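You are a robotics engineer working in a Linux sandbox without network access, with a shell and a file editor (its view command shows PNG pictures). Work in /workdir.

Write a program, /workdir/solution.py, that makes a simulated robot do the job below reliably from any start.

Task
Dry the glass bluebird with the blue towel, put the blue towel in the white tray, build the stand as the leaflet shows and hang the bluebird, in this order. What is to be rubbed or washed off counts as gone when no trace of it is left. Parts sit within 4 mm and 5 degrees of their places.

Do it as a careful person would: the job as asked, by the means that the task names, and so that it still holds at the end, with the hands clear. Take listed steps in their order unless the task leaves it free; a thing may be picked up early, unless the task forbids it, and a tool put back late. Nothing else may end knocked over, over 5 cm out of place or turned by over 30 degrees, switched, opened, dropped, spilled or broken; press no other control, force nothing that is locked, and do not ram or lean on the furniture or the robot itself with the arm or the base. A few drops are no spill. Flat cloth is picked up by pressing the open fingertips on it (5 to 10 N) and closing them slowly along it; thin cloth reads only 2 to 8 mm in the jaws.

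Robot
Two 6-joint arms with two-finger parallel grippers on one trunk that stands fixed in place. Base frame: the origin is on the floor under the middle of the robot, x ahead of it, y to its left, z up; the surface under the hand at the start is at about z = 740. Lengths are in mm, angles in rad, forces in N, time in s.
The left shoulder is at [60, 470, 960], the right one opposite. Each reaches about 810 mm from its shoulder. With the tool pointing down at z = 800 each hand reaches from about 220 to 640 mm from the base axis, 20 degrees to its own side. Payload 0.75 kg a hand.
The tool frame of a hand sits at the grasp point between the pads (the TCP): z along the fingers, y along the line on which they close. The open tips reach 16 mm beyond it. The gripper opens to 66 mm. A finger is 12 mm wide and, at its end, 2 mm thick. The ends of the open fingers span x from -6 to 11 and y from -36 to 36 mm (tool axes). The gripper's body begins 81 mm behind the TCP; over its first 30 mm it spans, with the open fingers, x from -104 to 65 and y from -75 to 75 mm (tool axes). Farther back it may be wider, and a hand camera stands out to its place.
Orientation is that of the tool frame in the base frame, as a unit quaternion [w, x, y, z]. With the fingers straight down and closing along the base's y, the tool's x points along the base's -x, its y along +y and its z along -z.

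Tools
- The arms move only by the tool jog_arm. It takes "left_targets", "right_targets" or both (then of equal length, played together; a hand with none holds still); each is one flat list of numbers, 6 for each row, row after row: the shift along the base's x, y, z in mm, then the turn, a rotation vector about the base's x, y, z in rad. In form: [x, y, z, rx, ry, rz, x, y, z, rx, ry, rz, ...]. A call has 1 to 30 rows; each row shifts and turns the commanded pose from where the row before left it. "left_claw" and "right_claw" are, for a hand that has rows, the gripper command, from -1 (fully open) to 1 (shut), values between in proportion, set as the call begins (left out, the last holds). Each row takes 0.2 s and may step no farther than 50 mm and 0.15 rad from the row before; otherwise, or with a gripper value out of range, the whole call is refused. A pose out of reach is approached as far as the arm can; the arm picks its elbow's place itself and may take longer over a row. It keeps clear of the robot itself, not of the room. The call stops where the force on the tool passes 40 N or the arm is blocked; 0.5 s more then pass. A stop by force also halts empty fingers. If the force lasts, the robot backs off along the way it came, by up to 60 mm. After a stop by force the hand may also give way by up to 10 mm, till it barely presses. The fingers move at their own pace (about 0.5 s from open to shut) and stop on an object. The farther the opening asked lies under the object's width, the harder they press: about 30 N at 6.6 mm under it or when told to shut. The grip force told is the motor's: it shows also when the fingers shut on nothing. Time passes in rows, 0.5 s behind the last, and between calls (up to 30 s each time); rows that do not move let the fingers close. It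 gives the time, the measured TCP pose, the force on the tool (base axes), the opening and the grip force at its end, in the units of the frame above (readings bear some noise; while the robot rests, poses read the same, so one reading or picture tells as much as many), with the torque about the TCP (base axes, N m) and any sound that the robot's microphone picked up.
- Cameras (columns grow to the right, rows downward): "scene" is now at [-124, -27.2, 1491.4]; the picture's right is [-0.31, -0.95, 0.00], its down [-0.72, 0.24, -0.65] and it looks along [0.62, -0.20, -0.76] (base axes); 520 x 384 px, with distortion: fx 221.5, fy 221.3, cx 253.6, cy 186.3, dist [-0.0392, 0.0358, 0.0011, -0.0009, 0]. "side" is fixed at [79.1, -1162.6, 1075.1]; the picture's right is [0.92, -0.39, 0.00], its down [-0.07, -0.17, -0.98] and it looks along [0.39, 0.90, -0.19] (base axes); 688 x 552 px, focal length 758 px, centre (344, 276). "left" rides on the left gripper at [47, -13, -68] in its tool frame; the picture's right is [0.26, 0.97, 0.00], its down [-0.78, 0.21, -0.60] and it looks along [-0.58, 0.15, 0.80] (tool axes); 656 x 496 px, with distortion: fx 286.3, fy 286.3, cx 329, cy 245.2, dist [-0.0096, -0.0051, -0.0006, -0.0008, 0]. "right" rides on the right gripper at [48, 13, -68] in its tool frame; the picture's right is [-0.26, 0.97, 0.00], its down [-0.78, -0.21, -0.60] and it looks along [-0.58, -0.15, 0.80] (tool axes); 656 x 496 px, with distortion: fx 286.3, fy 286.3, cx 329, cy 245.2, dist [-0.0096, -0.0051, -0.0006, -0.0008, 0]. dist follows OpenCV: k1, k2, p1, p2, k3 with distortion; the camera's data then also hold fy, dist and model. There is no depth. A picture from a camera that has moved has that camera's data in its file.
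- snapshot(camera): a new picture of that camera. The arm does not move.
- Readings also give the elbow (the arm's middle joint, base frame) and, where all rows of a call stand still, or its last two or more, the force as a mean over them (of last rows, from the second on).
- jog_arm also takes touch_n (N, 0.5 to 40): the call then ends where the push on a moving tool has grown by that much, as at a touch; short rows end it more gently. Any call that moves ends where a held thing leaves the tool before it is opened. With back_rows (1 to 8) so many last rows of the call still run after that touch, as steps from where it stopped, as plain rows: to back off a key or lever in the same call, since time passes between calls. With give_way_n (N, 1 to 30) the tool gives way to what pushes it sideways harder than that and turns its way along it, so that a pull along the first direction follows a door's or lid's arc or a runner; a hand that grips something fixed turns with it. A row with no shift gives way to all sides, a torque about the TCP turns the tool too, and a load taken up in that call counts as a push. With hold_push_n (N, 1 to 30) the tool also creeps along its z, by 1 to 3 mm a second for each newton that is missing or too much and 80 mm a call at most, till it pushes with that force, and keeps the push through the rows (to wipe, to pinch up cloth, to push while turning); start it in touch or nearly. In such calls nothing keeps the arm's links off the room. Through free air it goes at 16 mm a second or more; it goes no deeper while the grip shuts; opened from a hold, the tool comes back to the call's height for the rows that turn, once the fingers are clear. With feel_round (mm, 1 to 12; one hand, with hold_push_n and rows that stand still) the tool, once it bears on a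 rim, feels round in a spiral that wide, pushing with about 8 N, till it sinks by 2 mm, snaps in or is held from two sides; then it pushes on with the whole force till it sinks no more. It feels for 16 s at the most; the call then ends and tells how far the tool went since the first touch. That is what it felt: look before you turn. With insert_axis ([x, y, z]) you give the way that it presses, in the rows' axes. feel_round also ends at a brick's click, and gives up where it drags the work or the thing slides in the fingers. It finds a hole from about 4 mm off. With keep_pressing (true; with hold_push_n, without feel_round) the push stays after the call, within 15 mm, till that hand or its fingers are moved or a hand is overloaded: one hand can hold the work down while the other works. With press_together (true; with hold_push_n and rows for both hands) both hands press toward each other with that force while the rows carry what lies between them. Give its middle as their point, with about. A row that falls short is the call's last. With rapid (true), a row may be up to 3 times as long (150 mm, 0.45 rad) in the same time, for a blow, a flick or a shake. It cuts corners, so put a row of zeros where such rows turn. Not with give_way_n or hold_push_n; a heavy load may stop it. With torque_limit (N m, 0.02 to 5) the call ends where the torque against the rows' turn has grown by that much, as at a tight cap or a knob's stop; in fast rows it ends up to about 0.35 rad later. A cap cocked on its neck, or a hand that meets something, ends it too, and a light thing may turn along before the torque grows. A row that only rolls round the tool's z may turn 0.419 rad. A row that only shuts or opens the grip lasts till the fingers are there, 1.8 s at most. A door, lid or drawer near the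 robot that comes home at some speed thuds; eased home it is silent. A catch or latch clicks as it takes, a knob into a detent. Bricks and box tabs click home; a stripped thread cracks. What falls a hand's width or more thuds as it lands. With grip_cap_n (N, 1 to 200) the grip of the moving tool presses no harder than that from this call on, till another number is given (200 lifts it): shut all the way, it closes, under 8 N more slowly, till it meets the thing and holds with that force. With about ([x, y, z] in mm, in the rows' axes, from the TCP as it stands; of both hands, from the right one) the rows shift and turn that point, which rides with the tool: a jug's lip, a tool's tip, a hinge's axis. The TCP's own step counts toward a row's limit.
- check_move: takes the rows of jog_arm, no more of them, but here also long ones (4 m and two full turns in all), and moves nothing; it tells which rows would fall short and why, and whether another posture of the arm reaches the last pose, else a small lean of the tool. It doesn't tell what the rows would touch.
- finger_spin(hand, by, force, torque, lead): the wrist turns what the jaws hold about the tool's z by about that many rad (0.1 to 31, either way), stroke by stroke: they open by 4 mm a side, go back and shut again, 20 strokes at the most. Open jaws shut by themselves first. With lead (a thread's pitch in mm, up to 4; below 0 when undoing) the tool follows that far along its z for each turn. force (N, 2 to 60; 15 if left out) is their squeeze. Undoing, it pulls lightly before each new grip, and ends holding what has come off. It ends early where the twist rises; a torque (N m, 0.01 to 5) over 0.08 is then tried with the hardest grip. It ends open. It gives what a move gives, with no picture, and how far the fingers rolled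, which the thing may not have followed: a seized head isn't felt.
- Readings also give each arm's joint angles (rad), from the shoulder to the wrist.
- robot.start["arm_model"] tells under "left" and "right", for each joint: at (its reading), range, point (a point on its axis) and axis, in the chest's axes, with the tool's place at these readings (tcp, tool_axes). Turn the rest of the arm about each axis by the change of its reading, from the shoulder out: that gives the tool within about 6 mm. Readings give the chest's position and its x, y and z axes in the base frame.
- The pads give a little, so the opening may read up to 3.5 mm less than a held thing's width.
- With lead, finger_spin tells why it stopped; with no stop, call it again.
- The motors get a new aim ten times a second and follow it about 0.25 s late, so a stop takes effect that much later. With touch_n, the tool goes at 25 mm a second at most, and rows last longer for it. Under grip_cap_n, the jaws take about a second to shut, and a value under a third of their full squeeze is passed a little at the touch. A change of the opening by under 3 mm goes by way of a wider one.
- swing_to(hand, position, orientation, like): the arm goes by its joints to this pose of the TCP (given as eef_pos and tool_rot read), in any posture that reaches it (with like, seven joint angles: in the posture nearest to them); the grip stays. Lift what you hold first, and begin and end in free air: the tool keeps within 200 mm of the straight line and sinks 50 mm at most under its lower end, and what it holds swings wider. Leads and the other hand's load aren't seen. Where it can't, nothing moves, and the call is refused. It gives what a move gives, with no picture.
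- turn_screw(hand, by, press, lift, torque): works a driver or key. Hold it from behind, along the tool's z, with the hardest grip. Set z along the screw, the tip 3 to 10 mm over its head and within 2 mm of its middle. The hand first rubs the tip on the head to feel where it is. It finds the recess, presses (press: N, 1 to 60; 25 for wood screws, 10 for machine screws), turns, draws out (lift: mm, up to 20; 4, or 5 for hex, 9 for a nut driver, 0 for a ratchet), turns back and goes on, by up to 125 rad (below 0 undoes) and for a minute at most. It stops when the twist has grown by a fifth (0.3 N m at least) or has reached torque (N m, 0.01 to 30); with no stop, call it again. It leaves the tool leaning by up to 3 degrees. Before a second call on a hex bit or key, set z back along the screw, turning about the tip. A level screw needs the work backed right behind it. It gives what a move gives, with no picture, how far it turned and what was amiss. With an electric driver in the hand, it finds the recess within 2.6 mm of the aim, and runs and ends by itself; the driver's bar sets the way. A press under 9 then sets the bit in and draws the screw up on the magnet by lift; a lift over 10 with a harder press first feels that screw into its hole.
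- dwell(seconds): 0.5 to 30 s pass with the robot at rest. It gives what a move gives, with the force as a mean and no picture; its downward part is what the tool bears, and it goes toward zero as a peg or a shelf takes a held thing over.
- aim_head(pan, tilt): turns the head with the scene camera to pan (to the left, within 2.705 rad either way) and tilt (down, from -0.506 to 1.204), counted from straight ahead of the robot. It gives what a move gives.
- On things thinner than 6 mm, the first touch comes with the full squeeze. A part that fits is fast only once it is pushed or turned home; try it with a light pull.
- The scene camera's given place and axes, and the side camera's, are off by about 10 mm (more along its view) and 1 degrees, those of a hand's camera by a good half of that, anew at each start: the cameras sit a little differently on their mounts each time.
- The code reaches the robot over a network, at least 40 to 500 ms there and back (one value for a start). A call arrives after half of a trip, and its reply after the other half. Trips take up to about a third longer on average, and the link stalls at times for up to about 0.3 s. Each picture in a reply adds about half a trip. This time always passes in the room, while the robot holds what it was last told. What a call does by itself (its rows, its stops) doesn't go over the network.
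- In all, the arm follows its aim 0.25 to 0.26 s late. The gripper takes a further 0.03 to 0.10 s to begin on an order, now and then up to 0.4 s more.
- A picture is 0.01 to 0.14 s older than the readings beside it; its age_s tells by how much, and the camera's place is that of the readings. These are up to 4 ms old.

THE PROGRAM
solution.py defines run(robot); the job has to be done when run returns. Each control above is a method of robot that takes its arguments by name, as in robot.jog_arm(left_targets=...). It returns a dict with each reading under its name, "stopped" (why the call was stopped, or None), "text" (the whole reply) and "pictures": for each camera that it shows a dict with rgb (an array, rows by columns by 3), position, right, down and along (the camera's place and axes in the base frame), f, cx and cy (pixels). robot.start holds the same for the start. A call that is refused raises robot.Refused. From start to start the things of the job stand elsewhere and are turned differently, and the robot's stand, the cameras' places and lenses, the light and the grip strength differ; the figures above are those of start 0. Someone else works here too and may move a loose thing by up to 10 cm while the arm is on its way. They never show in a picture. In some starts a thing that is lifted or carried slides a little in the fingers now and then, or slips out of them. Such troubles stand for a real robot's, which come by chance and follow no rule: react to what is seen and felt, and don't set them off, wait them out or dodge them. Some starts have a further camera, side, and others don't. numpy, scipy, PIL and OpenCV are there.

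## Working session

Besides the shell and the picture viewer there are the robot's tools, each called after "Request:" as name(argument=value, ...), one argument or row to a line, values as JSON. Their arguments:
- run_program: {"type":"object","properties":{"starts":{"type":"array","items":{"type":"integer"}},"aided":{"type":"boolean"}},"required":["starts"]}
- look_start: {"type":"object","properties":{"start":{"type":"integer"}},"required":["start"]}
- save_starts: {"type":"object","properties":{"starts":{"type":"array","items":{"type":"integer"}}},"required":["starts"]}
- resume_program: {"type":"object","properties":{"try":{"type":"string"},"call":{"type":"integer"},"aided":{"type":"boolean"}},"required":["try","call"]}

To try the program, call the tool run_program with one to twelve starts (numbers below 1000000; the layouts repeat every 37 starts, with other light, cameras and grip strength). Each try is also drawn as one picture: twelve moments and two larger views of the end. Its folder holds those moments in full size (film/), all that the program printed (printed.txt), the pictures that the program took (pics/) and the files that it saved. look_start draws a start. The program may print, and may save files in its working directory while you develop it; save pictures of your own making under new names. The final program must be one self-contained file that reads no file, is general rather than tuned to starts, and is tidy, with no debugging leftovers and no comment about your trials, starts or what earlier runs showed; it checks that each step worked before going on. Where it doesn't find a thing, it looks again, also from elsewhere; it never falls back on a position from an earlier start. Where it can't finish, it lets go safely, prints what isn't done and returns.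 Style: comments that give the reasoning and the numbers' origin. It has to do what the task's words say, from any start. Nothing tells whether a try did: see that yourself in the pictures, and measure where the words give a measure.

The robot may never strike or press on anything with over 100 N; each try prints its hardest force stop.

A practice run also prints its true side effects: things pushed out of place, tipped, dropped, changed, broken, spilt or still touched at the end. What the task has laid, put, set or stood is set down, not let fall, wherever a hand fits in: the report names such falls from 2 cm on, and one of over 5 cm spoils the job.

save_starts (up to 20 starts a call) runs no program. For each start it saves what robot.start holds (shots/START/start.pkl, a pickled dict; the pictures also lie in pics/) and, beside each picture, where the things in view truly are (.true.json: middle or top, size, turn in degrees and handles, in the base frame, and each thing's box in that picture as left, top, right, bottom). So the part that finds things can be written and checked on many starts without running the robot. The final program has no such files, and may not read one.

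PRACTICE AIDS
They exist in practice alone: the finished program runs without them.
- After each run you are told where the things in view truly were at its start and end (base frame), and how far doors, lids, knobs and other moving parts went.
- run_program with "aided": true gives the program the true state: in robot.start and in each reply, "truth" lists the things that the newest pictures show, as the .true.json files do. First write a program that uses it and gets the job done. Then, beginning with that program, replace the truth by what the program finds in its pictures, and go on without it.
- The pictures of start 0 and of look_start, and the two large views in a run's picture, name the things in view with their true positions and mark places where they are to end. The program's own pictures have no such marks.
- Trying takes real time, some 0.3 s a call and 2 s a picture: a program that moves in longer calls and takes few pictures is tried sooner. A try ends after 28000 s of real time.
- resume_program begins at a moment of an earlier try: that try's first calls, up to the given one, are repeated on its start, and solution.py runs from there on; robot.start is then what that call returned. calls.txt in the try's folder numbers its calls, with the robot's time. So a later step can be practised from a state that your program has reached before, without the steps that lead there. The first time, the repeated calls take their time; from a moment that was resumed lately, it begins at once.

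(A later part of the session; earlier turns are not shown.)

```bash
cd /workdir && cat src/h_hands.py
```

```text
# ----------------------------------------------------------------------------------------------
# Picking up, setting down and lining up
# ----------------------------------------------------------------------------------------------
BACK = pose((0, 0, -35))        # from a grasp to where the hand begins its straight way in
RISE = 45.0                     # lifts an upright clear of its 32 mm deep hole
RELAY = 4.0                     # the cost of setting a thing down to take it anew
PINCH = 12.0                    # from the towel's grasp to 8 mm under it: the arm gives about 1 mm for each newton


class Hands(Rig):
    def __init__(self, robot):
        super().__init__(robot)
        self.taken_from = {}

    def go(self, arm, T, margin=18.0, speed=180.0):
        """Travels to T; the other arm makes room if it must."""
        q = inverse(arm.side, T)
        if arm.room(q) < min(30, arm.room(q, ("other arm",)) - 1):
            self.park(arm.other)
        if not arm.travel(T, margin, speed):
            self.park(arm.other)
            if not any(arm.travel(T, less, speed) for less in (margin, margin / 2)):
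                raise Trouble("no free way for the %s arm" % arm.side)

    def strains(self, arm, name, places, grasps, slack=0.0):
        """For each of the thing's places and each grasp, the strain there, on the way in and lifted."""
        T, opening = np.asarray(places)[:, None] @ grasps, kind_of(name).grasps.widths.max() + kind_of(name).grasps.play
        cost = arm.strain(T, opening, (name,), slack)
        for other in (T @ BACK, shifted(T, RISE * EZ)):
            ok = np.isfinite(cost)
            cost[ok] = np.maximum(cost[ok], arm.strain(other[ok], opening, (name,), slack))
        return cost

    def pick_costs(self, arm, name):
        """For each hold the least cost of taking the thing where it is, and the grasp that has it."""
        grasps = kind_of(name).grasps
        cost = (grasps.costs + self.strains(arm, name, [self.belief[name]], grasps.poses)[0]).reshape(len(grasps.holds), -1)
        return cost.min(1), cost.argmin(1) + cost.shape[1] * np.arange(len(cost))

    def put_costs(self, arm, name, goals, which):
        """For each hold the least cost of bringing the thing to a goal. Goals are poses and their costs."""
        holds = kind_of(name).grasps.holds
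        cost = np.full(len(holds), np.inf)
        if which.any() and len(goals[0]):
            cost[which] = (self.strains(arm, name, goals[0], holds[which]) + goals[1][:, None]).min(0)
        return cost

    def choose(self, name, goals, picks):
        """The cost, arm and grasp that best suit both the thing's present place and a goal."""
        options = []
        for arm, (cost, grasp) in picks.items():
            cost = cost + self.put_costs(arm, name, goals, np.isfinite(cost))
            options.append((cost.min(), arm, grasp[cost.argmin()]))
        return min(options, key=lambda option: option[0])

    def stations(self, name, goals):
        """Free places to lay the thing down, each with the cost of going on from there to the goals."""
        kind, n, home = kind_of(name), 3000, self.taken_from.get(name, self.belief[name])
        near = np.linspace(0, 1, n)[:, None] ** 2 * self.rng.normal(size=(n, 3)) * (180, 180, 6 if name != "towel" else 1)
        places = pose(np.c_[home[:2, 3] + near[:, :2], np.full(n, TABLE)], about(2, yaw_of(home) + near[:, 2])) @ kind.rests[self.rng.integers(len(kind.rests), size=n)]
        corners = at(places, kind.corners)[..., :2]
        places = places[np.all((corners > self.low - 5) & (corners < np.minimum(self.high + 5, (680, 1e4))), (1, 2))]
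        gaps = clearance(moved_balls(places, kind.balls), self.obstacles((name, "table")))
        order = np.argsort(-np.minimum(gaps, 30) + 12 * self.rng.random(len(gaps)))[:60 if name == "towel" else 140]
        order = order[gaps[order] > (-6 if name == "towel" else 8)]
        places, crowding = places[order], 8 / (gaps[order] + 10)
        grasps, steps, value = kind.grasps, {}, np.full(len(places), np.inf)
        for arm in self.arms:
            steps[arm] = self.strains(arm, name, places, grasps.holds)
            onward = self.put_costs(arm, name, goals, np.isfinite(steps[arm]).any(0))
            value = np.minimum(value, (steps[arm] + grasps.hold_costs + onward).min(1) + RELAY + crowding)
        for step in steps.values() if len(places) else ():          # or by way of one more such place
            value = np.minimum(value, (step + grasps.hold_costs + (step + value[:, None]).min(0)).min(1) + RELAY + crowding)
        return places[np.isfinite(value)], value[np.isfinite(value)]

    def best_goal(self, arm, goals):
        """The goal that suits the way the thing is really held, and its cost."""
        if not len(goals[0]):
            return None, np.inf
        cost = self.strains(arm, arm.held, goals[0], inv(self.belief.value[arm.held])[None], 1.5)[:, 0] + goals[1]
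        return goals[0][cost.argmin()], cost.min()

    def fetch(self, name, goals):
        """Gets the thing into a hand so that it can go to one of the goals, if need be by laying it
        down on the way. Returns the arm and that goal."""
        for _ in range(8):
            arm = next((arm for arm in self.arms if arm.held == name), None)
            if arm:
                goal, cost = self.best_goal(arm, goals)
                if np.isfinite(cost):
                    return arm, goal
                self.put_by(arm, goals)
            self.locate(name)
            picks = {arm: self.pick_costs(arm, name) for arm in self.arms}
            best = self.choose(name, goals, picks)
            if best[0] > 2 * RELAY:
                best = min(best, self.choose(name, self.stations(name, goals), picks), key=lambda option: option[0])
            if not np.isfinite(best[0]):
                break
            self.take(best[1], name, best[2])
        raise Trouble("no hand can get a fitting hold of the %s" % name)

    def take(self, arm, name, k):
        """Takes the thing with its grasp k, and lifts it unless it is the base."""
        belief, grasps, planned = self.belief, kind_of(name).grasps, self.belief[name]
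        G, hold, width = grasps.poses[k], grasps.holds[grasps.hold[k]], grasps.widths[grasps.hold[k]]
        self.taken_from[name] = planned
        if name == "towel":
            return self.pinch(arm, G)
        arm.jaws(grasps.widths.max() + grasps.play)
        self.go(arm, planned @ G @ BACK)
        arm.way_back = [arm.tool]
        for back in (14, 0):
            if not self.spot([arm.look()], name):
                raise Trouble("the %s is not where it was" % name)
            change = gap_between(planned @ G, belief[name] @ G)
            if norm(change[:3]) > 15 or norm(change[3:]) > 0.25:
                raise Trouble("the %s has been moved" % name)
            arm.line(belief[name] @ G @ pose((0, 0, -back)), speed=30)
        self.match(arm.look(), name)
        if arm.miss(belief[name] @ G) > 0.8:
            arm.settle(belief[name] @ G)
        off = gap_between(np.eye(4), inv(arm.tool) @ belief[name] @ G) * (1, 0, 1, 0, 1, 0)     # the pads square it up
        self.touching = True
        arm.jaws(0)
        if not -4.0 < arm.opening - width < 3.0 + 15 * grasps.slants[k]:
            raise Trouble("the jaws read %.1f mm on the %s" % (arm.opening, name))
        held, askew = nudged(np.eye(4), off) @ inv(hold), 0.012 + 0.5 * grasps.slants[k]
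        belief.put(name, held, spread_about(vec(1.5, 0.2, 1.5, 0, 0.04, 0) + askew * vec(8, 0, 8, 1, 0.3, 1), held[:3, 3]), arm.side)
        arm.held, arm.least_gap = name, max(width - 8, 1.0)
        if name != "base":
            self.lift(arm, RISE)
            self.check_hold(arm)

    def lift(self, arm, height):
        arm.way_back = [shifted(arm.tool, height * EZ)]
        arm.line(shifted(arm.tool, 10 * EZ), speed=20)
        arm.line(*arm.way_back)
        self.touching = False

    def pinch(self, arm, G):
        """The open fingertips press on the cloth and close along it in steps."""
        belief = self.belief
        arm.jaws(66)
        self.go(arm, shifted(belief["towel"] @ G, 60 * EZ))
        sights, points = self.sights([arm.look()], "towel"), at(belief["towel"], np.vstack([ring(6 * EZ, r, 16) for r in (25, 50)]))
        blue, seen = sights[0].read(points, sights[0].view.colours["blue"])
        if np.sum(seen & (blue < 0.2)) > 0.3 * seen.sum():
            raise Trouble("the towel is not where it was")
        arm.way_back, self.touching = [arm.tool], True
        arm.line(shifted(belief["towel"] @ G, -PINCH * EZ))
        for opening in (50, 35, 20, 8, 0):
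            arm.jaws(opening)
        if arm.opening < 0.8:
            raise Trouble("the fingers shut on no cloth")
        belief.put("towel", inv(G), loose(5, 0.1), arm.side)
        arm.held, arm.least_gap = "towel", 0.6
        self.lift(arm, 70)

    def check_hold(self, arm):
        """Sees anew how the thing sits between the pads, for it may have slid or turned there."""
        name, view, before = arm.held, arm.look(), self.belief.state()
        self.belief.loosen(name, spread_about(vec(6, 0.1, 6, 0.01, 0.15, 0.01), self.belief.value[name][:3, 3]))
        wide, loosened = self.edge_fit([view], name, 10), self.belief.state()
        self.belief.restore(before)
        self.belief.loosen(name, spread_about(vec(2.5, 0.05, 2.5, 0.002, 0.04, 0.002), self.belief.value[name][:3, 3]))
        fit = self.edge_fit([view], name, 3)
        if wide.share > fit.share + 0.08:
            self.belief.restore(loosened)
            fit = wide
        return self.trusted(fit, 0.45)

    def tool_for(self, arm, place):
        """The tool pose that puts the held thing at place."""
        return place @ inv(self.belief.value[arm.held])

    def let_go(self, arm, T, spread, parent=None):
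        """Opens the jaws and backs off; the thing is then taken to be at T in the parent's frame."""
        name, arm.held = arm.held, None
        self.belief.put(name, T, spread, parent)
        arm.way_back = [shifted(arm.tool, 60 * EZ) if name == "towel" else arm.tool @ BACK]
        arm.jaws(min(arm.opening + kind_of(name).grasps.play - 2, 66))
        arm.line(*arm.way_back)
        self.touching, arm.way_on = False, []

    def set_down(self, arm, place):
        name = arm.held
        self.go(arm, self.tool_for(arm, shifted(place, (70 if name == "towel" else RISE) * EZ)), 35 if name == "towel" else 18)
        if name != "towel":
            self.check_hold(arm)
        arm.way_back = [arm.tool]
        arm.line(self.tool_for(arm, shifted(place, 5 * EZ)))
        self.touching = True
        arm.line(self.tool_for(arm, shifted(place, -1.5 * EZ)), speed=15)
        self.let_go(arm, place, loose(3, 0.12) if name == "hook" else lying(4, 0.08))
        self.note(name)

    def put_by(self, arm, goals):
        """Lays the held thing on the table, where it can best be taken on to the goals."""
        place, cost = self.best_goal(arm, self.stations(arm.held, goals))
        if not np.isfinite(cost):
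            raise Trouble("there is no free place for the %s" % arm.held)
        self.set_down(arm, place)

    def watch(self, watcher, name, point, target, distance):
        """Takes the watcher to where it learns most about how a point of one thing lies to the target."""
        known = np.linalg.inv(self.belief.between(name, point, target) + 0.01 * np.eye(3))

        def worth(lines):       # from 17 to 45 degrees up: flatter hides the holes, steeper the part's end
            e, blur = unit(lines), 0.1 + 0.0012 * np.linalg.norm(lines, axis=1)
            left = np.linalg.inv(known + (np.eye(3) - e[:, :, None] * e[:, None, :]) / blur[:, None, None] ** 2)
            slope = np.maximum(0.3 - e[:, 2], e[:, 2] - 0.7).clip(0)
            return -0.8 * np.log(left[:, 0, 0] + left[:, 1, 1] + 0.3 * left[:, 2, 2]) - 8 * slope

        spots = at(self.belief[name], point) + np.vstack([np.zeros(3), 18 * np.eye(3), -18 * np.eye(3)])
        return self.view(watcher, spots, distance, worth, (target, name))

    def recover(self):
        """Takes the hands out of touch the way they came."""
        for arm in self.arms:
            way, arm.way_back, arm.way_on = arm.way_back, [], []
            try:
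                if arm.held == "base":
                    self.let_go(arm, flat(*self.belief["base"][:2, 3], yaw_of(self.belief["base"])), lying(8, 0.12))
                elif way:
                    if not arm.held and arm.value("grasp_force") > 3:
                        arm.jaws(min(arm.opening + 14, 66))
                    arm.line(*way, speed=30)
            except Trouble as trouble:
                print("Backing off:", trouble)
        self.touching = False
```

```bash
cd /workdir && sed -n 1,215p src/i_job.py
```

```text
# ----------------------------------------------------------------------------------------------
# The job
# ----------------------------------------------------------------------------------------------
# The parts' places in the base's frame, in the leaflet's order. An upright sinks 30 mm into its
# socket, the bar rests on the uprights' shoulders and the hook points to the name plate's side.
SEAT = 4.0
BAR_HEIGHT = SEAT + ROD_SHOULDER + BAR_HALF
PARTS = {RODS[0]: pose((-SOCKET_X, 0, SEAT)), RODS[1]: pose((SOCKET_X, 0, SEAT)), "bar": pose((0, 0, BAR_HEIGHT)),
         "hook": pose((0, 0, BAR_HEIGHT + BAR_HALF))}
# The turns that leave a part the same.
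SAME = {"upright": about(2, degrees(0, 360, 15)), "hook": [np.eye(3)], "bar": [about(2, a) @ about(0, b) for a in (0, np.pi) for b in (0, np.pi)]}
# The way of the ring's middle in the hook's frame: from in front of the tip down into the dip.
RING_WAY = np.array([(0, -54, 8), (0, -48, 8), (0, -40, 5.5), WIRE[2]])
RING_DROP = 4.9     # the ring is 12 mm wide inside and the wire 2.2 mm thick
# The panes' middles in an order that keeps the fingertips on the glass. They stay over the block
# too, for pressing on the overhang would tip the bird.
WIPE_TOUR = np.clip([PANES[k][1].mean(0) for k in (3, 0, 3, 1, 2, 5, 6, 13, 7, 8, 11, 12, 13, 10, 9, 4, 3)], (-30, -62, 0), (30, 48, 9))
WIPE_TOUR[1, 1] = 48
TOUCH_HEIGHT = 7.5  # of the fingertips over the block when they rest on the bird with the cloth between
# Dry panes stay under 0.045 and wet ones pass 0.1; the small head pane is mostly lead, which shines by itself.
WET = np.where(np.arange(len(PANES)) == 9, 0.16, 0.06)


def as_goals(poses, costs=0.0):
    return np.array(poses), np.zeros(len(poses)) + costs


def goals_of(name, stand):
    """Where a part may go, for a base at stand. The bird faces the front, and may come a little
    turned or with its tail forward, since it swings true by itself."""
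    if name != "bird":
        return as_goals(stand @ PARTS[name] @ pose(R=SAME[name.split()[-1]]))
    swings = [(yaw, lean) for yaw in (0, -0.2, 0.2) for lean in (0, 0.17)]
    return as_goals([stand @ PARTS["hook"] @ pose(WIRE[2], about(2, yaw) @ about(0, np.pi / 2 - lean)) @ pose(-RING) for yaw, lean in swings],
                    [4 * abs(yaw) + 4 * lean for yaw, lean in swings])


def stand_up_to(name, stand):
    """The base and the parts that are in place before this one."""
    return [("base", stand)] + [(part, stand @ T) for part, T in itertools.takewhile(lambda item: item[0] != name, PARTS.items())]


def drags(starts, rng):
    """For each start (x, y, yaw) a random way to drag the base by one socket: straight, round and
    straight again. It is too heavy to lift, and turns about its far end like a trailer; 30 mm or
    more of pull for each radian let the grip follow that. Returns the ends held and the ways."""
    n = len(starts)
    end, angle = rng.choice((-1, 1), n), rng.uniform(-2.2, 2.2, (n, 1))
    first, then, radius = (rng.uniform(low, 130, (n, 1)).clip(least) for low, least in ((-130, 0), (0, 0), (-50, 30)))
    angle *= rng.random((n, 1)) ** 0.4
    pulls = np.hstack([np.tile(part, count) / count for part, count in ((first, 6), (radius * np.abs(angle), 20), (then, 6))])
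    yaws = starts[:, 2:] + angle * ramp(np.arange(33), 6, 26)
    ahead = end[:, None, None] * np.stack([np.cos(yaws), np.sin(yaws)], -1)
    tails = np.cumsum(np.concatenate([starts[:, None, :2] - 100 * ahead[:, :1], pulls[..., None] * ahead[:, 1:]], 1), 1)
    return end, np.concatenate([tails + 100 * ahead, yaws[..., None]], -1)


def socket_distance(states, end, side):
    """From a shoulder, seen from above."""
    sockets = states[..., :2] + SOCKET_X * np.asarray(end)[..., None] * np.stack([np.cos(states[..., 2]), np.sin(states[..., 2])], -1)
    return np.linalg.norm(sockets - SHOULDER[side][:2], axis=-1)


def planar(states):
    return pose(np.concatenate([states[..., :2], np.full(states.shape[:-1] + (1,), TABLE)], -1), about(2, states[..., 2]))


class Job(Hands):
    def tray_goals(self):
        """The towel's long side goes along the tray's."""
        return as_goals([self.belief["tray"] @ pose((0, 0, 8), about(2, a)) for a in (-np.pi / 2, np.pi / 2)])

    def wipe(self, depth):
        belief = self.belief
        tour = at(belief["bird"], WIPE_TOUR * (1, 1, 0) + (TOUCH_HEIGHT - 4) * EZ)
        far = tour[np.linalg.norm(tour - SHOULDER["left"], axis=1).argmax()]
        turns = about(2, degrees(0, 360, 15))
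        arm, _ = self.fetch("towel", as_goals(pose(far + 4 * EZ, turns)))
        ways = self.tool_for(arm, pose(tour, turns[:, None]))
        turned = np.linalg.norm(turn_of(ways[:, 0, :3, :3] @ arm.tool[:3, :3].T), axis=1)
        way = ways[np.argmin(arm.strain(ways, 2, ("bird", "block"), 1.5).max(1) + 0.1 * turned)]
        self.go(arm, shifted(way[0], 70 * EZ), 35)
        self.touching = True
        way = shifted(way, -depth * EZ)
        for strokes in (way[:1], way[1:], way[-2::-1]):
            arm.way_back = [shifted(strokes[-1], 70 * EZ)]
            arm.line(*strokes, speed=35)
        self.lift(arm, 70)
        self.put_by(arm, self.tray_goals())

    def wet_panes(self):
        """Looks at the bird closely from two sides. A pane that neither view shows counts as wet."""
        self.locate("bird")
        views, readings = [], [np.full(len(PANES), np.nan)]
        for _ in range(4):
            points = at(self.belief["bird"], grid((-45, 40), (-70, 0, 60), BIRD_FACE))
            for view in self.overview(points, 130, views, 1.5):
                views.append(view)
                if self.match(view, "bird", 4):
                    view.camera = self.belief[view.name]
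                    readings.append(glints(view, self.belief["bird"]))
            worst = np.fmax.reduce(readings)
            if len(readings) > 2 and np.isfinite(worst).all():
                break
        return int(np.sum(~(worst < WET)))

    def dry_bird(self):
        """Each further round presses harder: 5 mm under the touch gives some 6 N."""
        for depth in (5.0, 7.0, 8.0):
            self.attempt(self.wipe, depth)
            if not self.attempt(self.wet_panes):
                return
        print("Some panes of the bluebird still glint after three rounds of wiping.")

    def stow_towel(self):
        if not any(arm.held for arm in self.arms):
            self.locate("tray")
        arm, goal = self.fetch("towel", self.tray_goals())
        self.set_down(arm, goal)
        self.locate("towel")
        if np.abs(at(inv(self.belief["tray"]), self.belief["towel"][:3, 3])[:2]).max() > 25:
            raise Trouble("the towel hangs over the tray's rim")

    def footprints(self, ignore):
        """Points along the outlines of all that the base could run into."""
        points = []
        for name in set(self.things()) - {"base", "bird", *RODS, *ignore}:
            for box in kind_of(name).solids:
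                (hx, hy, hz), T = box.half, self.belief[name] @ box.frame
                points += [at(T, border(-hx, hx, -hy, hy, z, 12)) for z in (-hz, hz)[:1 + (name in ("hook", "bar"))]]
        return np.vstack(points)[:, :2].astype(np.float32)

    def slab_gaps(self, ways, points):
        """The least gap between the slab and the points, or the front of the known table, along each way."""
        gaps = []
        for x, y, yaw in np.moveaxis(ways.astype(np.float32), 0, -1)[..., None]:
            c, s, dx, dy = np.cos(yaw), np.sin(yaw), points[:, 0] - x, points[:, 1] - y
            apart = np.maximum(np.abs(c * dx + s * dy) - 100, np.abs(c * dy - s * dx) - 45).min(1)
            gaps.append(np.minimum(apart, (x - 100 * np.abs(c) - 45 * np.abs(s))[:, 0] - self.low[0] + 10))
        return np.array(gaps).T

    def build_cost(self, stand, picks, limit=np.inf):
        """How well the hands could build the stand and hang the bird with the base at stand."""
        total, was = 0.0, self.lost
        self.lost = was | {"base"}
        for name in ("bird", "hook", "bar", *RODS[::-1]):
            with self.reserving(stand_up_to(name, stand)):
                goals = goals_of(name, stand)
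                cost = self.choose(name, goals, picks[name])[0]
                if name in ("bar", "hook") and cost > 2 * RELAY:
                    anew = kind_of(name).grasps.hold_costs + 2 * RELAY
                    cost = min(cost, self.choose(name, goals, {self.right: (anew, np.zeros(len(anew)))})[0])
            total += cost
            if total >= limit:
                break
        self.lost = was
        return total if total < limit else np.inf

    def drag_grasp(self, end, way):
        """The cost, arm and grasp for one drag."""
        grasps, options = KINDS["base"].grasps, []
        which = np.flatnonzero(grasps.poses[:, 0, 3] * end > 0)
        for arm in self.arms:
            cost, able = grasps.costs[which], np.arange(len(which))
            worst = self.strains(arm, "base", planar(way[[0, -1]]), grasps.poses[which]).max(0)
            able = able[np.isfinite(worst)]
            worst[able] = np.maximum(worst[able], arm.strain(planar(way[4:-1:4])[:, None] @ grasps.poses[which[able]], 35, ("base",)).max(0, initial=0))
            options.append(((cost + worst).min(), arm, which[(cost + worst).argmin()]))
        return min(options, key=lambda option: option[0])

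    def drag_plans(self, ignore):
        """Random plans of up to three drags that keep clear of things and within 700 mm of a shoulder,
        each as (cost, ends held, ways). They are grouped by where they lead, the cheapest first."""
        start, cells = vec(*self.belief["base"][:2, 3], yaw_of(self.belief["base"])), {}
        points = self.footprints(ignore)
        points = points[np.linalg.norm(points - start[:2], axis=1) < 380]
        least = min(12.0, self.slab_gaps(start[None, None], points)[0, 0] - 1)
        level = [(0.0, [], [])]
        for _ in range(3):
            parents = [level[k] for k in self.rng.integers(len(level), size=2000)]
            ends, ways = drags(np.array([ways[-1][-1] if ways else start for _, _, ways in parents]), self.rng)
            gaps = self.slab_gaps(ways, points)
            far = np.min([np.maximum.accumulate(socket_distance(ways, ends[:, None], side), 1) for side in SHOULDER], 0)
            counts = np.logical_and.accumulate((gaps > least) & (far < 700), 1).sum(1)
            for (cost, before, earlier), end, way, gap, reach, count in zip(parents, ends, ways, gaps, far, counts):
                for n in range(count, 4, -4):
                    length = np.linalg.norm(np.diff(way[:n] * (1, 1, 100), axis=0), axis=1).sum()
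                    own = 1.5 + length / 300 + 15 / (gap[3:n].min().clip(0) + 5) + 15 / (gap[n - 1].clip(0) + 5) + 2 * ramp(reach[n - 1], 590, 700)
                    if length > 20:
                        cell = tuple(np.round(vec(*way[n - 1, :2], wrap(way[n - 1, 2])) / (25, 25, 0.2)))
                        cells.setdefault(cell, []).append((cost + own, before + [end], earlier + [way[:n]]))
            cells = {cell: sorted(plans, key=lambda plan: plan[0])[:4] for cell, plans in cells.items()}
            level = [plans[0] for plans in cells.values()] or level
        return list(cells.values())

    def plan_base(self, picks, limit, ignore=()):
        """The cheapest plan that ends in a place fit for building; None if none comes under the limit."""
        groups = self.drag_plans(ignore) if limit > 5 else []
        if not groups:
            return None
        # The whole cost takes long to reckon, so the places are first sorted by what asks most of them:
        # hanging the bird, and the right arm's reach to the farther socket.
        states = np.array([plans[0][2][-1][-1] for plans in groups])
        hung, was = goals_of("bird", np.eye(4))[0][0], self.lost
        self.lost = was | {"base", *ignore}
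        hanging = [(self.strains(arm, "bird", planar(states) @ hung, KINDS["bird"].grasps.holds) + picks["bird"][arm][0]).min(1) for arm in self.arms]
        reaching = np.maximum(*[socket_distance(states, end, "right") for end in (-1, 1)])
        rank = [plans[0][0] for plans in groups] + np.min(hanging, 0) + np.maximum(reaching - 560, 0) / 15
        self.lost, best, reckoned = was | set(ignore), None, 0
        for k in np.argsort(rank)[:min(80, np.isfinite(rank).sum())]:
            for cost, ends, ways in groups[k]:
                cost += sum(0.5 * self.drag_grasp(end, way)[0] for end, way in zip(ends, ways))
                if cost < limit:
```

```bash
cd /workdir && sed -n 215,430p src/i_job.py; cat dev/aid.py dev/ideal.py dev/sim.py dev/mk.sh
```

```text
                if cost < limit:
                    cost, reckoned = cost + self.build_cost(planar(ways[-1][-1]), picks, limit - cost), reckoned + 1
                    if cost < limit:
                        best, limit = (cost, ends, ways), cost
                    break
            if reckoned >= 16:
                break
        self.lost = was
        return best

    def drag(self, end, way):
        cost, arm, k = self.drag_grasp(end, way)
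        self.take(arm, "base", k)
        way = way[np.r_[True, np.any(np.diff(way, axis=0) != 0, axis=1)]]
        arm.line(*(planar(way[1:]) @ KINDS["base"].grasps.poses[k]), speed=70)
        self.recover()

    def set_aside(self, name, stand, keep_off=()):
        """Moves a loose part out of the way, to where it can later be taken for its place."""
        with self.reserving([*stand_up_to(name, stand), *keep_off]):
            stations = self.stations(name, goals_of(name, stand))
        self.set_down(*self.fetch(name, stations))

    def place_base(self):
        """The bird has to come from the name plate's side, so the base is turned and pulled to where
        the arms can work on it. After each drag it is looked at and the rest planned anew."""
        for _ in range(7):
            self.locate("base")
            picks = {name: {arm: self.pick_costs(arm, name) for arm in self.arms} for name in ("bird", "hook", "bar", *RODS)}
            here = self.build_cost(self.belief["base"], picks)
            plan = self.plan_base(picks, here - 1)
            loose_parts = [name for name in ("hook", "bar") if norm(self.belief[name][:3, 3] - self.belief["base"][:3, 3]) < 330]
            cleared = self.plan_base(picks, (plan[0] if plan else here) - 2 * RELAY, loose_parts) if loose_parts else None
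            if cleared:
                swept = np.vstack(cleared[2])
                in_way = [name for name in loose_parts if self.slab_gaps(swept[None], self.footprints(set(self.things()) - {name})).min() < 25]
                for name in in_way:
                    self.set_aside(name, planar(swept[-1]), [("base", T @ pose((0, y, 0))) for T in planar(swept[::4]) for y in (-20, 20)])
                plan = cleared
            if plan is None:
                if np.isfinite(here):
                    return
                raise Trouble("no place to build the stand was found")
            self.drag(plan[1][0], plan[2][0])
        raise Trouble("the base did not come to a place fit for building")

    def line_up(self, arm, joints, distance, limit=0.45):
        """The other hand looks till each joint (a point of the held thing, and the part that it meets)
        is known to within limit across."""
        name = arm.held
        for point, target in joints:
            good = 0
            for _ in range(5):
                view = self.watch(arm.other, name, point, target, distance)
                if view is None:
                    continue
                seen = self.match_stand(view, name)
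                good += target in seen and name in seen
                if good > (len(joints) == 1) and np.linalg.eigvalsh(self.belief.between(name, point, target)[:2, :2]).max() < limit ** 2:
                    break
            if not good:
                raise Trouble("the %s and the %s could not be seen together" % (name, target))

    def match_stand(self, view, held):
        """Matches all that has been built, then the held part; returns what was seen."""
        return [name for name in ("base", *(part for part in PARTS if self.belief.parent[part] in ("base", "bar")), held) if self.match(view, name)]

    def insert(self, arm, place, depth, joints, distance):
        """place(h) is the held part's pose h above where it begins to enter."""
        name = arm.held
        self.go(arm, self.tool_for(arm, place(30)))
        self.check_hold(arm)
        seated = self.tool_for(arm, place(-depth))
        arm.way_back, arm.way_on = [self.tool_for(arm, place(30))], [seated, seated @ BACK]
        arm.line(self.tool_for(arm, place(13)))
        self.line_up(arm, joints, distance)
        for height in (5, 2):
            arm.line(self.tool_for(arm, place(height)), speed=20)
            self.match_stand(arm.other.look(), name)

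        def sunk():
            return -gap_between(place(0), self.belief[name])[2]

        # The command goes on past the mouth: a part that missed it stays behind and presses with a few newtons.
        self.touching = True
        arm.line(self.tool_for(arm, place(-8)), speed=15)
        if sunk() < 3.5:
            arm.send([arm.command] * 2, hold_push_n=8, feel_round=4, insert_axis=[0, 0, -1])
            if sunk() < 3.5:
                raise Trouble("the %s did not find its hole" % name)
        arm.line(self.tool_for(arm, place(-depth - 4)), speed=20)
        if sunk() < depth - 3:
            arm.send([arm.command] * 10, hold_push_n=14, insert_axis=[0, 0, -1])
            if sunk() < depth - 4:
                raise Trouble("the %s sticks %.0f mm above its seat" % (name, depth - sunk()))

    def fit_rod(self, name):
        belief = self.belief
        arm, goal = self.fetch(name, goals_of(name, belief["base"]))
        goal = inv(belief["base"]) @ goal
        self.insert(arm, lambda h: belief["base"] @ shifted(goal, (SOCKET_TOP - SEAT + h) * EZ), SOCKET_TOP - SEAT, [(np.zeros(3), "base")], 140)
        self.let_go(arm, PARTS[name], vec(0.2, 0.2, 0.2, 0.012, 0.012, 0.001), "base")

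    def fit_bar(self):
        belief, hook = self.belief, self.belief["hook"]
        if not any(arm.held == "bar" for arm in self.arms) and "hook" not in self.lost:
            if clearance(moved_balls(hook, KINDS["hook"].balls), [box.moved(belief["bar"]) for box in KINDS["bar"].solids]) < 4:
                self.set_aside("hook", belief["base"])
        arm, goal = self.fetch("bar", goals_of("bar", belief["base"]))
        flip = (inv(belief["base"]) @ goal)[:3, :3]

        def place(h):
            a, b = (at(belief[rod], (0, 0, ROD_LENGTH)) for rod in RODS)
            return pose((a + b) / 2 + (BAR_HALF + h) * EZ, about(2, np.arctan2(b[1] - a[1], b[0] - a[0])) @ flip)

        self.insert(arm, place, ROD_LENGTH - ROD_SHOULDER, [(flip.T @ (PARTS[rod][0, 3], 0, -BAR_HALF), rod) for rod in RODS], 140)
        self.let_go(arm, PARTS["bar"], vec(2, 2, 0.7, 0.02, 0.005, 0.02), "base")
        for rod in RODS:
            belief.loosen(rod, vec(0, 0, 0, 0.008, 0.008, 0))

    def fit_hook(self):
        belief = self.belief
        arm, _ = self.fetch("hook", goals_of("hook", belief["base"]))
        self.insert(arm, lambda h: belief["bar"] @ pose((0, 0, BAR_HALF + PEG + h)), PEG, [(-PEG * EZ, "bar")], 120)
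        self.let_go(arm, pose((0, 0, BAR_HALF)), vec(0.3, 0.3, 0.5, 0.03, 0.03, 0.05), "bar")
        belief.loosen("bar", vec(1.5, 1.5, 0.1, 0.01, 0.001, 0.01))

    def hang_bird(self):
        belief = self.belief
        arm, goal = self.fetch("bird", goals_of("bird", belief["base"]))
        lean = (inv(belief["base"]) @ goal)[:3, :3]

        def tool(ring_place):
            return self.tool_for(arm, pose(at(belief["hook"], ring_place), belief["base"][:3, :3] @ lean) @ pose(-RING))

        self.go(arm, tool(RING_WAY[0] - 30 * EY), speed=100)
        self.check_hold(arm)
        arm.way_back, arm.way_on = [arm.tool], [tool(WIRE[2] - 10 * EZ)]
        arm.line(tool(RING_WAY[0]))
        self.line_up(arm, [(RING, "hook")], 170, 0.8)
        self.match_stand(arm.look(), "bird")
        arm.way_back = [tool(p) for p in RING_WAY[::-1]] + arm.way_back
        for p in RING_WAY[1:]:
            arm.line(tool(p), speed=15)
        # Only a ring that is on the wire holds the hand up when that is sent 7 mm lower.
        self.touching = True
        arm.line(tool(WIRE[2] - (RING_DROP + 7) * EZ), speed=15)
        below = WIRE[2, 2] - at(inv(belief["hook"]), at(belief["bird"], RING))[2]
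        if below > RING_DROP + 5:
            raise Trouble("the bluebird's ring missed the hook")
        arm.line(tool(WIRE[2] - (below - 0.5) * EZ), speed=15)
        self.let_go(arm, pose(WIRE[2] - RING_DROP * EZ, about(0, np.pi / 2)) @ pose(-RING), spread_about(vec(1.5, 1.5, 1, 0.08, 0.08, 0.2), -RING[1] * EZ), "hook")
        arm.line(arm.tool @ BACK @ BACK)

    def confirm(self, name):
        """Looks whether a part that has been let go is still at its place."""
        points = at(self.belief[name], kind_of(name).corners[::3])
        views = []
        for _ in range(3):
            arm = self.left if name == "bird" else self.right
            front = self.belief["base"][:3, 1] * (-1 if name == "bird" else 0)
            novel = steep_and_new([view.camera[:3, 3] for view in views], points.mean(0), 2.0)
            view = self.view(arm, points, 200, lambda lines: novel(lines) - 2 * np.abs(unit(lines)[:, 2]) + 3 * unit(lines) @ front, ("base", "bird", *PARTS))
            if view is not None:
                if name in self.match_stand(view, name):
                    return
                views.append(view)
        self.lose(name)
        raise Trouble("the %s is not at its place" % name)

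    def mount(self, name):
        if self.belief.parent[name] not in ("base", "bar", "hook"):
            {"bar": self.fit_bar, "hook": self.fit_hook, "bird": self.hang_bird}.get(name, lambda: self.fit_rod(name))()
        self.confirm(name)

    def attempt(self, step, *arguments):
        """Each step takes up from whatever state it finds, so after a trouble it is simply begun again."""
        for tries_left in range(4, -1, -1):
            try:
                return step(*arguments)
            except Trouble as trouble:
                print("Trouble:", trouble)
                self.recover()
                if not tries_left:
                    raise

    def withdraw(self):
        """Lays down whatever is still held and takes both hands clear."""
        for arm in self.arms:
            try:
                if arm.held:
                    self.put_by(arm, as_goals([self.taken_from[arm.held]]))
                self.park(arm)
            except Trouble as trouble:
                print("Withdrawing:", trouble)


def run(robot):
    job = Job(robot)
    steps = [("find the things", job.attempt, job.survey), ("dry the bluebird", job.dry_bird),
             ("put the towel in the tray", job.attempt, job.stow_towel), ("set the base ready", job.attempt, job.place_base),
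             *[("fit the " + name, job.attempt, job.mount, name) for name in PARTS], ("hang the bluebird", job.attempt, job.mount, "bird")]
    for k, (_, step, *arguments) in enumerate(steps):
        try:
            step(*arguments)
        except Trouble:
            print("Not done: " + "; ".join(title for title, *_ in steps[k:]) + ".")
            break
    job.withdraw()
import pickle, copy, time, traceback
np.set_printoptions(precision=1,suppress=True,linewidth=170)
LOG=[]; CALLS=[]; TAG=['']; TRACE=[]; RIG=[]
def note(*a): TRACE.append('%5.0f %3d '%(RIG[0].last['clock'] if RIG else 0,len(LOG))+'  '*(len(TAG)-1)+' '.join(str(x) for x in a))
_look=Arm.look
def look(self):
    v=_look(self)
    LOG.append(dict(name=TAG[-1],side=self.side,jpg=cv2.imencode('.png',np.clip(v.rgb*110,0,255).astype(np.uint8))[1],view={k:x for k,x in v.__dict__.items() if k not in('rgb','hidden','maps')},opening=self.opening,
       value=copy.deepcopy(self.belief.value),parent=dict(self.belief.parent),joints=dict(self.belief.joints),slot=dict(self.belief.slot),P=self.belief.P.astype(np.float32),clock=self.rig.last['clock'],fits=[],
       held=[a.held for a in self.rig.arms],lost=set(self.rig.lost)))
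    v.entry=LOG[-1]
    return v
Arm.look=look
_fit=Belief.fit
def fit(self,views,names,*a,**k):
    f=_fit(self,views,names,*a,**k); val=self.changed(f.step); f.names=names; f.logs=[]
    f.moved=gap_between(self.value[names[0]],val[names[0]])
    for v in views:
        if hasattr(v,'entry') and f.count:
            f.logs.append(dict(names=list(names),share=f.share,count=f.count,surprise=f.surprise,camera=self.frame(v.name,val),poses=[self.frame(n,val) for n in names],ok=False)); v.entry['fits'].append(f.logs[-1])
    return f
Belief.fit=fit
_trusted=Rig.trusted
def trusted(self,f,*a):
    ok=_trusted(self,f,*a)
    for l in f.logs: l['ok']=ok
    if f.count: note('fit' if ok else 'NOFIT',f.names[0],'%.2f/%d/%.0f'%(f.share,f.count,f.surprise),'d%.1f/%.1f'%(norm(f.moved[:3]),57*norm(f.moved[3:])))
    return ok
Rig.trusted=trusted
_call=Rig.call
def call(self,name,**a):
    o=_call(self,name,**a)
    if not RIG: RIG.append(self)
    if o.get('stopped') or 'hear' in o['text'] or 'sound' in o['text']: note('REPLY',o['text'][:300].replace('\n',' '))
    CALLS.append(dict(name=name,tag=TAG[-1],args=a,reply={k:v for k,v in o.items() if k!='pictures'},cmd={x.side:x.command.copy() for x in self.arms},tool={x.side:x.tool for x in self.arms},look=len(LOG)))
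    return o
Rig.call=call
def show(x):
    if isinstance(x,Arm): return x.side[0].upper()
    if isinstance(x,(str,int,bool,np.integer)): return str(x)
    if isinstance(x,float): return '%.2f'%x
    if isinstance(x,np.ndarray) and x.shape==(4,4): return '(%.0f,%.0f,%.0f;%.0f)'%(*x[:3,3],np.degrees(yaw_of(x)))
    if isinstance(x,tuple) and len(x)<4: return '<'+','.join(show(y) for y in x)+'>'
    return '.'
def traced(cls,name,result=False):
    f=getattr(cls,name)
    def g(self,*a,**k):
        if not result: note(name,*[show(x) for x in a])
        TAG.append(name); t0=time.time()
        try: r=f(self,*a,**k)
        except Trouble as e:
            if not hasattr(e,'noted'): note('TROUBLE',e); e.noted=1
            raise
        finally: TAG.pop()
        if result: note(name,*[show(x) for x in a],'->',show(r),'%.0fs'%(time.time()-t0))
        return r
    setattr(cls,name,g)
for n in 'survey locate spot_hook take pinch check_hold let_go set_down put_by recover wipe stow_towel place_base drag set_aside line_up insert mount confirm withdraw'.split(): traced(Job,n)
for n in 'wet_panes plan_base best_goal stations spot_towel'.split(): traced(Job,n,True)
_choose=Job.choose
def choose(self,name,*a):
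    r=_choose(self,name,*a)
    if 'place_base' not in TAG[-1:] and 'plan_base' not in TAG and np.isfinite(r[0]):
        G=kind_of(name).grasps; note('choose',name,show(r),'at',G.poses[int(r[2])][:3,3],'way',G.poses[int(r[2])][:3,2],'close',G.poses[int(r[2])][:3,1],'slant %.2f'%G.slants[int(r[2])])
    return r
Job.choose=choose
_glints=glints
def glints(*a):
    g=_glints(*a); note('glints',' '.join('-' if np.isnan(x) else str(int(100*x)) for x in g)); return g
_line=Arm.line
def line(self,*p,**k):
    _line(self,*p,**k)
    if self.rig.touching or TAG[-1] in ('insert','mount'): note('line miss',gap_between(p[-1],self.tool)[:3],'F',np.round(self.value('wrist_force')),'gap',self.opening)
Arm.line=line
_run=run
def run(robot):
    try: _run(robot)
    except Exception: traceback.print_exc(); note(traceback.format_exc())
    finally:
        pickle.dump(LOG,open('log.pkl','wb')); pickle.dump(CALLS,open('calls.pkl','wb')); open('trace.txt','w').write('\n'.join(TRACE)+'\n')
        print('clock',RIG[0].last['clock'],'looks',len(LOG))
# the whole program on an ideal robot with no vision: tests planning only. usage: ideal.py LAYOUTS...  (trace in dev/ideal/L.txt)
exec(open('/workdir/dev/sim.py').read())
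import traceback
LAG_WIDTH[:]=0; LAG_SAG[:]=0; LAG_LOCAL[:]=1e-6; ARM_ERROR[:]=0
class Ideal(FakeRobot):
    def __init__(s):
        super().__init__(); s.now={k:v for k,v in s.start.items() if k!='pictures'}; s.width=0; s.T={}
        for h in SHOULDER: s.place(h,HOME[h])
        s.start={**s.now,'pictures':s.start['pictures']}
        s.mount={h:inv(read_pose(pickle.load(open('/workdir/shots/0/start.pkl','rb')),h))@View(s.start['pictures'][h]).told for h in SHOULDER}
        s.start['pictures']={h:s.snapshot(h)['pictures'][h] for h in SHOULDER}
    def place(s,h,T):
        s.T[h]=T; x,y,z,w=Rotation.from_matrix(T[:3,:3]).as_quat(); s.now[h+'_eef_pos']=T[:3,3]; s.now[h+'_tool_rot']=[w,x,y,z]
    def jog_arm(s,**a):
        for h in SHOULDER:
            for r in np.reshape(a.get(h+'_targets',[]),(-1,6)):
                assert norm(r[:3])<=50 and norm(r[3:])<=.15
                s.place(h,nudged(s.T[h],r)); s.now['clock']+=.2
            if h+'_claw' in a: s.now[h+'_finger_gap']=max(33*(1-a[h+'_claw']),s.width if a[h+'_claw']==1 else 0)
        s.now['clock']+=.8
        return {**s.now,'stopped':None,'text':''}
    def snapshot(s,camera):
        C=s.T[camera]@s.mount[camera]; s.now['clock']+=.5
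        return {'pictures':{camera:{**s.start['pictures'][camera],'position':C[:3,3],'right':C[:3,0],'down':C[:3,1],'along':C[:3,2]}}}
FakeRobot=Ideal
src=open('/workdir/dev/aid.py').read()
Arm.look=lambda self: (self.rig.robot.now.update(clock=self.rig.robot.now['clock']+.5),type('V',(),dict(name=self.side+' camera',camera=self.belief[self.side+' camera']))())[1]
Job.survey=lambda s:None
def _find(s,views,name): s.note(name); return True
Job.find=Job.spot=_find; Job.match=lambda *a:True; Job.check_hold=lambda *a:True; Job.keep=lambda s,v:(setattr(v,'number',1e9),v)[1]
Job.wet_panes=lambda s:0
Belief.between=lambda s,*a:np.eye(3)*.1
_take=Job.take
def take(s,arm,name,k):
    G=kind_of(name).grasps; s.robot.width=G.widths[G.hold[k]]; _take(s,arm,name,k)
Job.take=take
class S:
    view=type('V',(),dict(colours={'blue':0}))
    def read(s,p,i): return np.ones(len(p)),np.ones(len(p),bool)
Job.sights=lambda *a:[S()]
_l=Arm.line
def l(s,*p,**k): _l(s,*[shifted(T,4*EZ) if s.held=='bird' and s.rig.touching and T[2,3]<s.tool[2,3]-10 else T for T in p],**k)
Arm.line=l
_view=Job.view
def view(s,arm,*a,**k):
    v=_view(s,arm,*a,**k)
    if v is None: note('NO VIEW',arm.side)
    elif TAG[-1]=='line_up':
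        d=v.camera[:3,3]-a[0].mean(0); note('watch from %.0f az %.0f el %.0f'%(norm(d),np.degrees(np.arctan2(d[1],d[0])),np.degrees(np.arcsin(d[2]/norm(d)))))
    return v
Job.view=view
_look0=Arm.look; _line0=Arm.line
exec(src); Arm.look=_look0; Arm.line=_line0
os.makedirs('/workdir/dev/ideal',exist_ok=True)
_Job=Job
for s in map(int,sys.argv[1:]):
    Job=_Job; job=make(s); TRACE.clear(); RIG[:]=[job]; CALLS.clear(); TAG[:]=['']; t0=time.time(); Job=lambda r:job
    print('== layout',s,flush=True)
    try: _run(None)
    except Exception: traceback.print_exc()
    open('/workdir/dev/ideal/%d.txt'%s,'w').write('\n'.join(TRACE)+'\n')
    print('   clock %.0f cpu %.0f takes'%(job.last['clock'],time.time()-t0),' '.join(t.split()[3]+t.split()[4] for t in TRACE if t.split()[2]=='take'),'stand',sh(job.belief['base']),flush=True)
# offline planning tests on the true layouts (no robot)
exec(open('/workdir/dev/dv.py').read())
import json,time
class FakeRobot:
    Refused=KeyError
    def __init__(s): s.start=pickle.load(open('/workdir/shots/0/start.pkl','rb'))
def truth(s):
    T={}
    for f in glob.glob(f'/workdir/shots/{s}/pics/*.true.json')+glob.glob(f'/workdir/shots/{s+37}/pics/*.true.json'):
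        for t in json.load(open(f))['things']: T[(t['name'],round(t.get('centre',t.get('top'))[1]/30) if 'upright' in t['name'] else 0)]=t
    return list(T.values())
def true_poses(truth):
    out={}
    for t in truth:
        n=t['name']; c=np.array(t.get('centre',t.get('top',[0,0,0])),float); yaw=np.radians(t.get('yaw',0)); tilt=t.get('tilt',0)
        R=about(2,yaw)@about(0,np.radians(tilt))
        if n=='slate stand base': out['base']=flat(*c[:2],yaw)
        if n=='glass bluebird': out['bird']=flat(*c[:2],yaw,785); out['block']=flat(*c[:2],yaw)
        if n=='dish': out['tray']=flat(*c[:2],yaw)
        if n=='blue towel': out['towel']=flat(*c[:2],0)
        if n=='oak cross bar': out['bar']=pose(c,R)
        if n=='brass hook':
            if 80<tilt<120: R=about(2,yaw)@about(1,np.pi/2)
            out['hook']=pose(c-R@vec(0,-18,-1),R)
        if n=='bluebird stand leaflet': out['leaflet']=flat(*(c-R@vec(0,96,0))[:2],yaw)
    b=out['bird'][:3,3]; out['holder']=flat(b[0]+104,b[1]-400,-np.pi/2)
    out.setdefault('leaflet',flat(max(b[0]+175,out['base'][0,3]+85),b[1]-220,-np.pi/2))
    out.setdefault('hook',flat(638,-357,0)@HOOK_RESTS[3])
    return out
def make(s):
    job=Job(FakeRobot()); b=job.belief
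    for arm in job.arms: b.value[arm.side]=0*ARM_ERROR; b.joints[arm.side]=inverse(arm.side,HOME[arm.side])
    for n,T in true_poses(truth(s)).items(): b.put(n,T,lying(1,.01)); job.note(n)
    for rod,x in zip(RODS,HOLDER_HOLES[::-1]): b.put(rod,pose((x,0,4)),lying(1,.01),'holder')
    return job
def sh(T): return '(%.0f,%.0f;%.0f)'%(*T[:2,3],np.degrees(yaw_of(T)))
#!/bin/sh
# mk.sh -> development build with logging; mk.sh final -> the plain program
cd /workdir; if [ "$1" = final ]; then cat src/*.py > solution.py; else cat src/*.py dev/aid.py $1 > solution.py; fi; python3 -m py_compile solution.py
```

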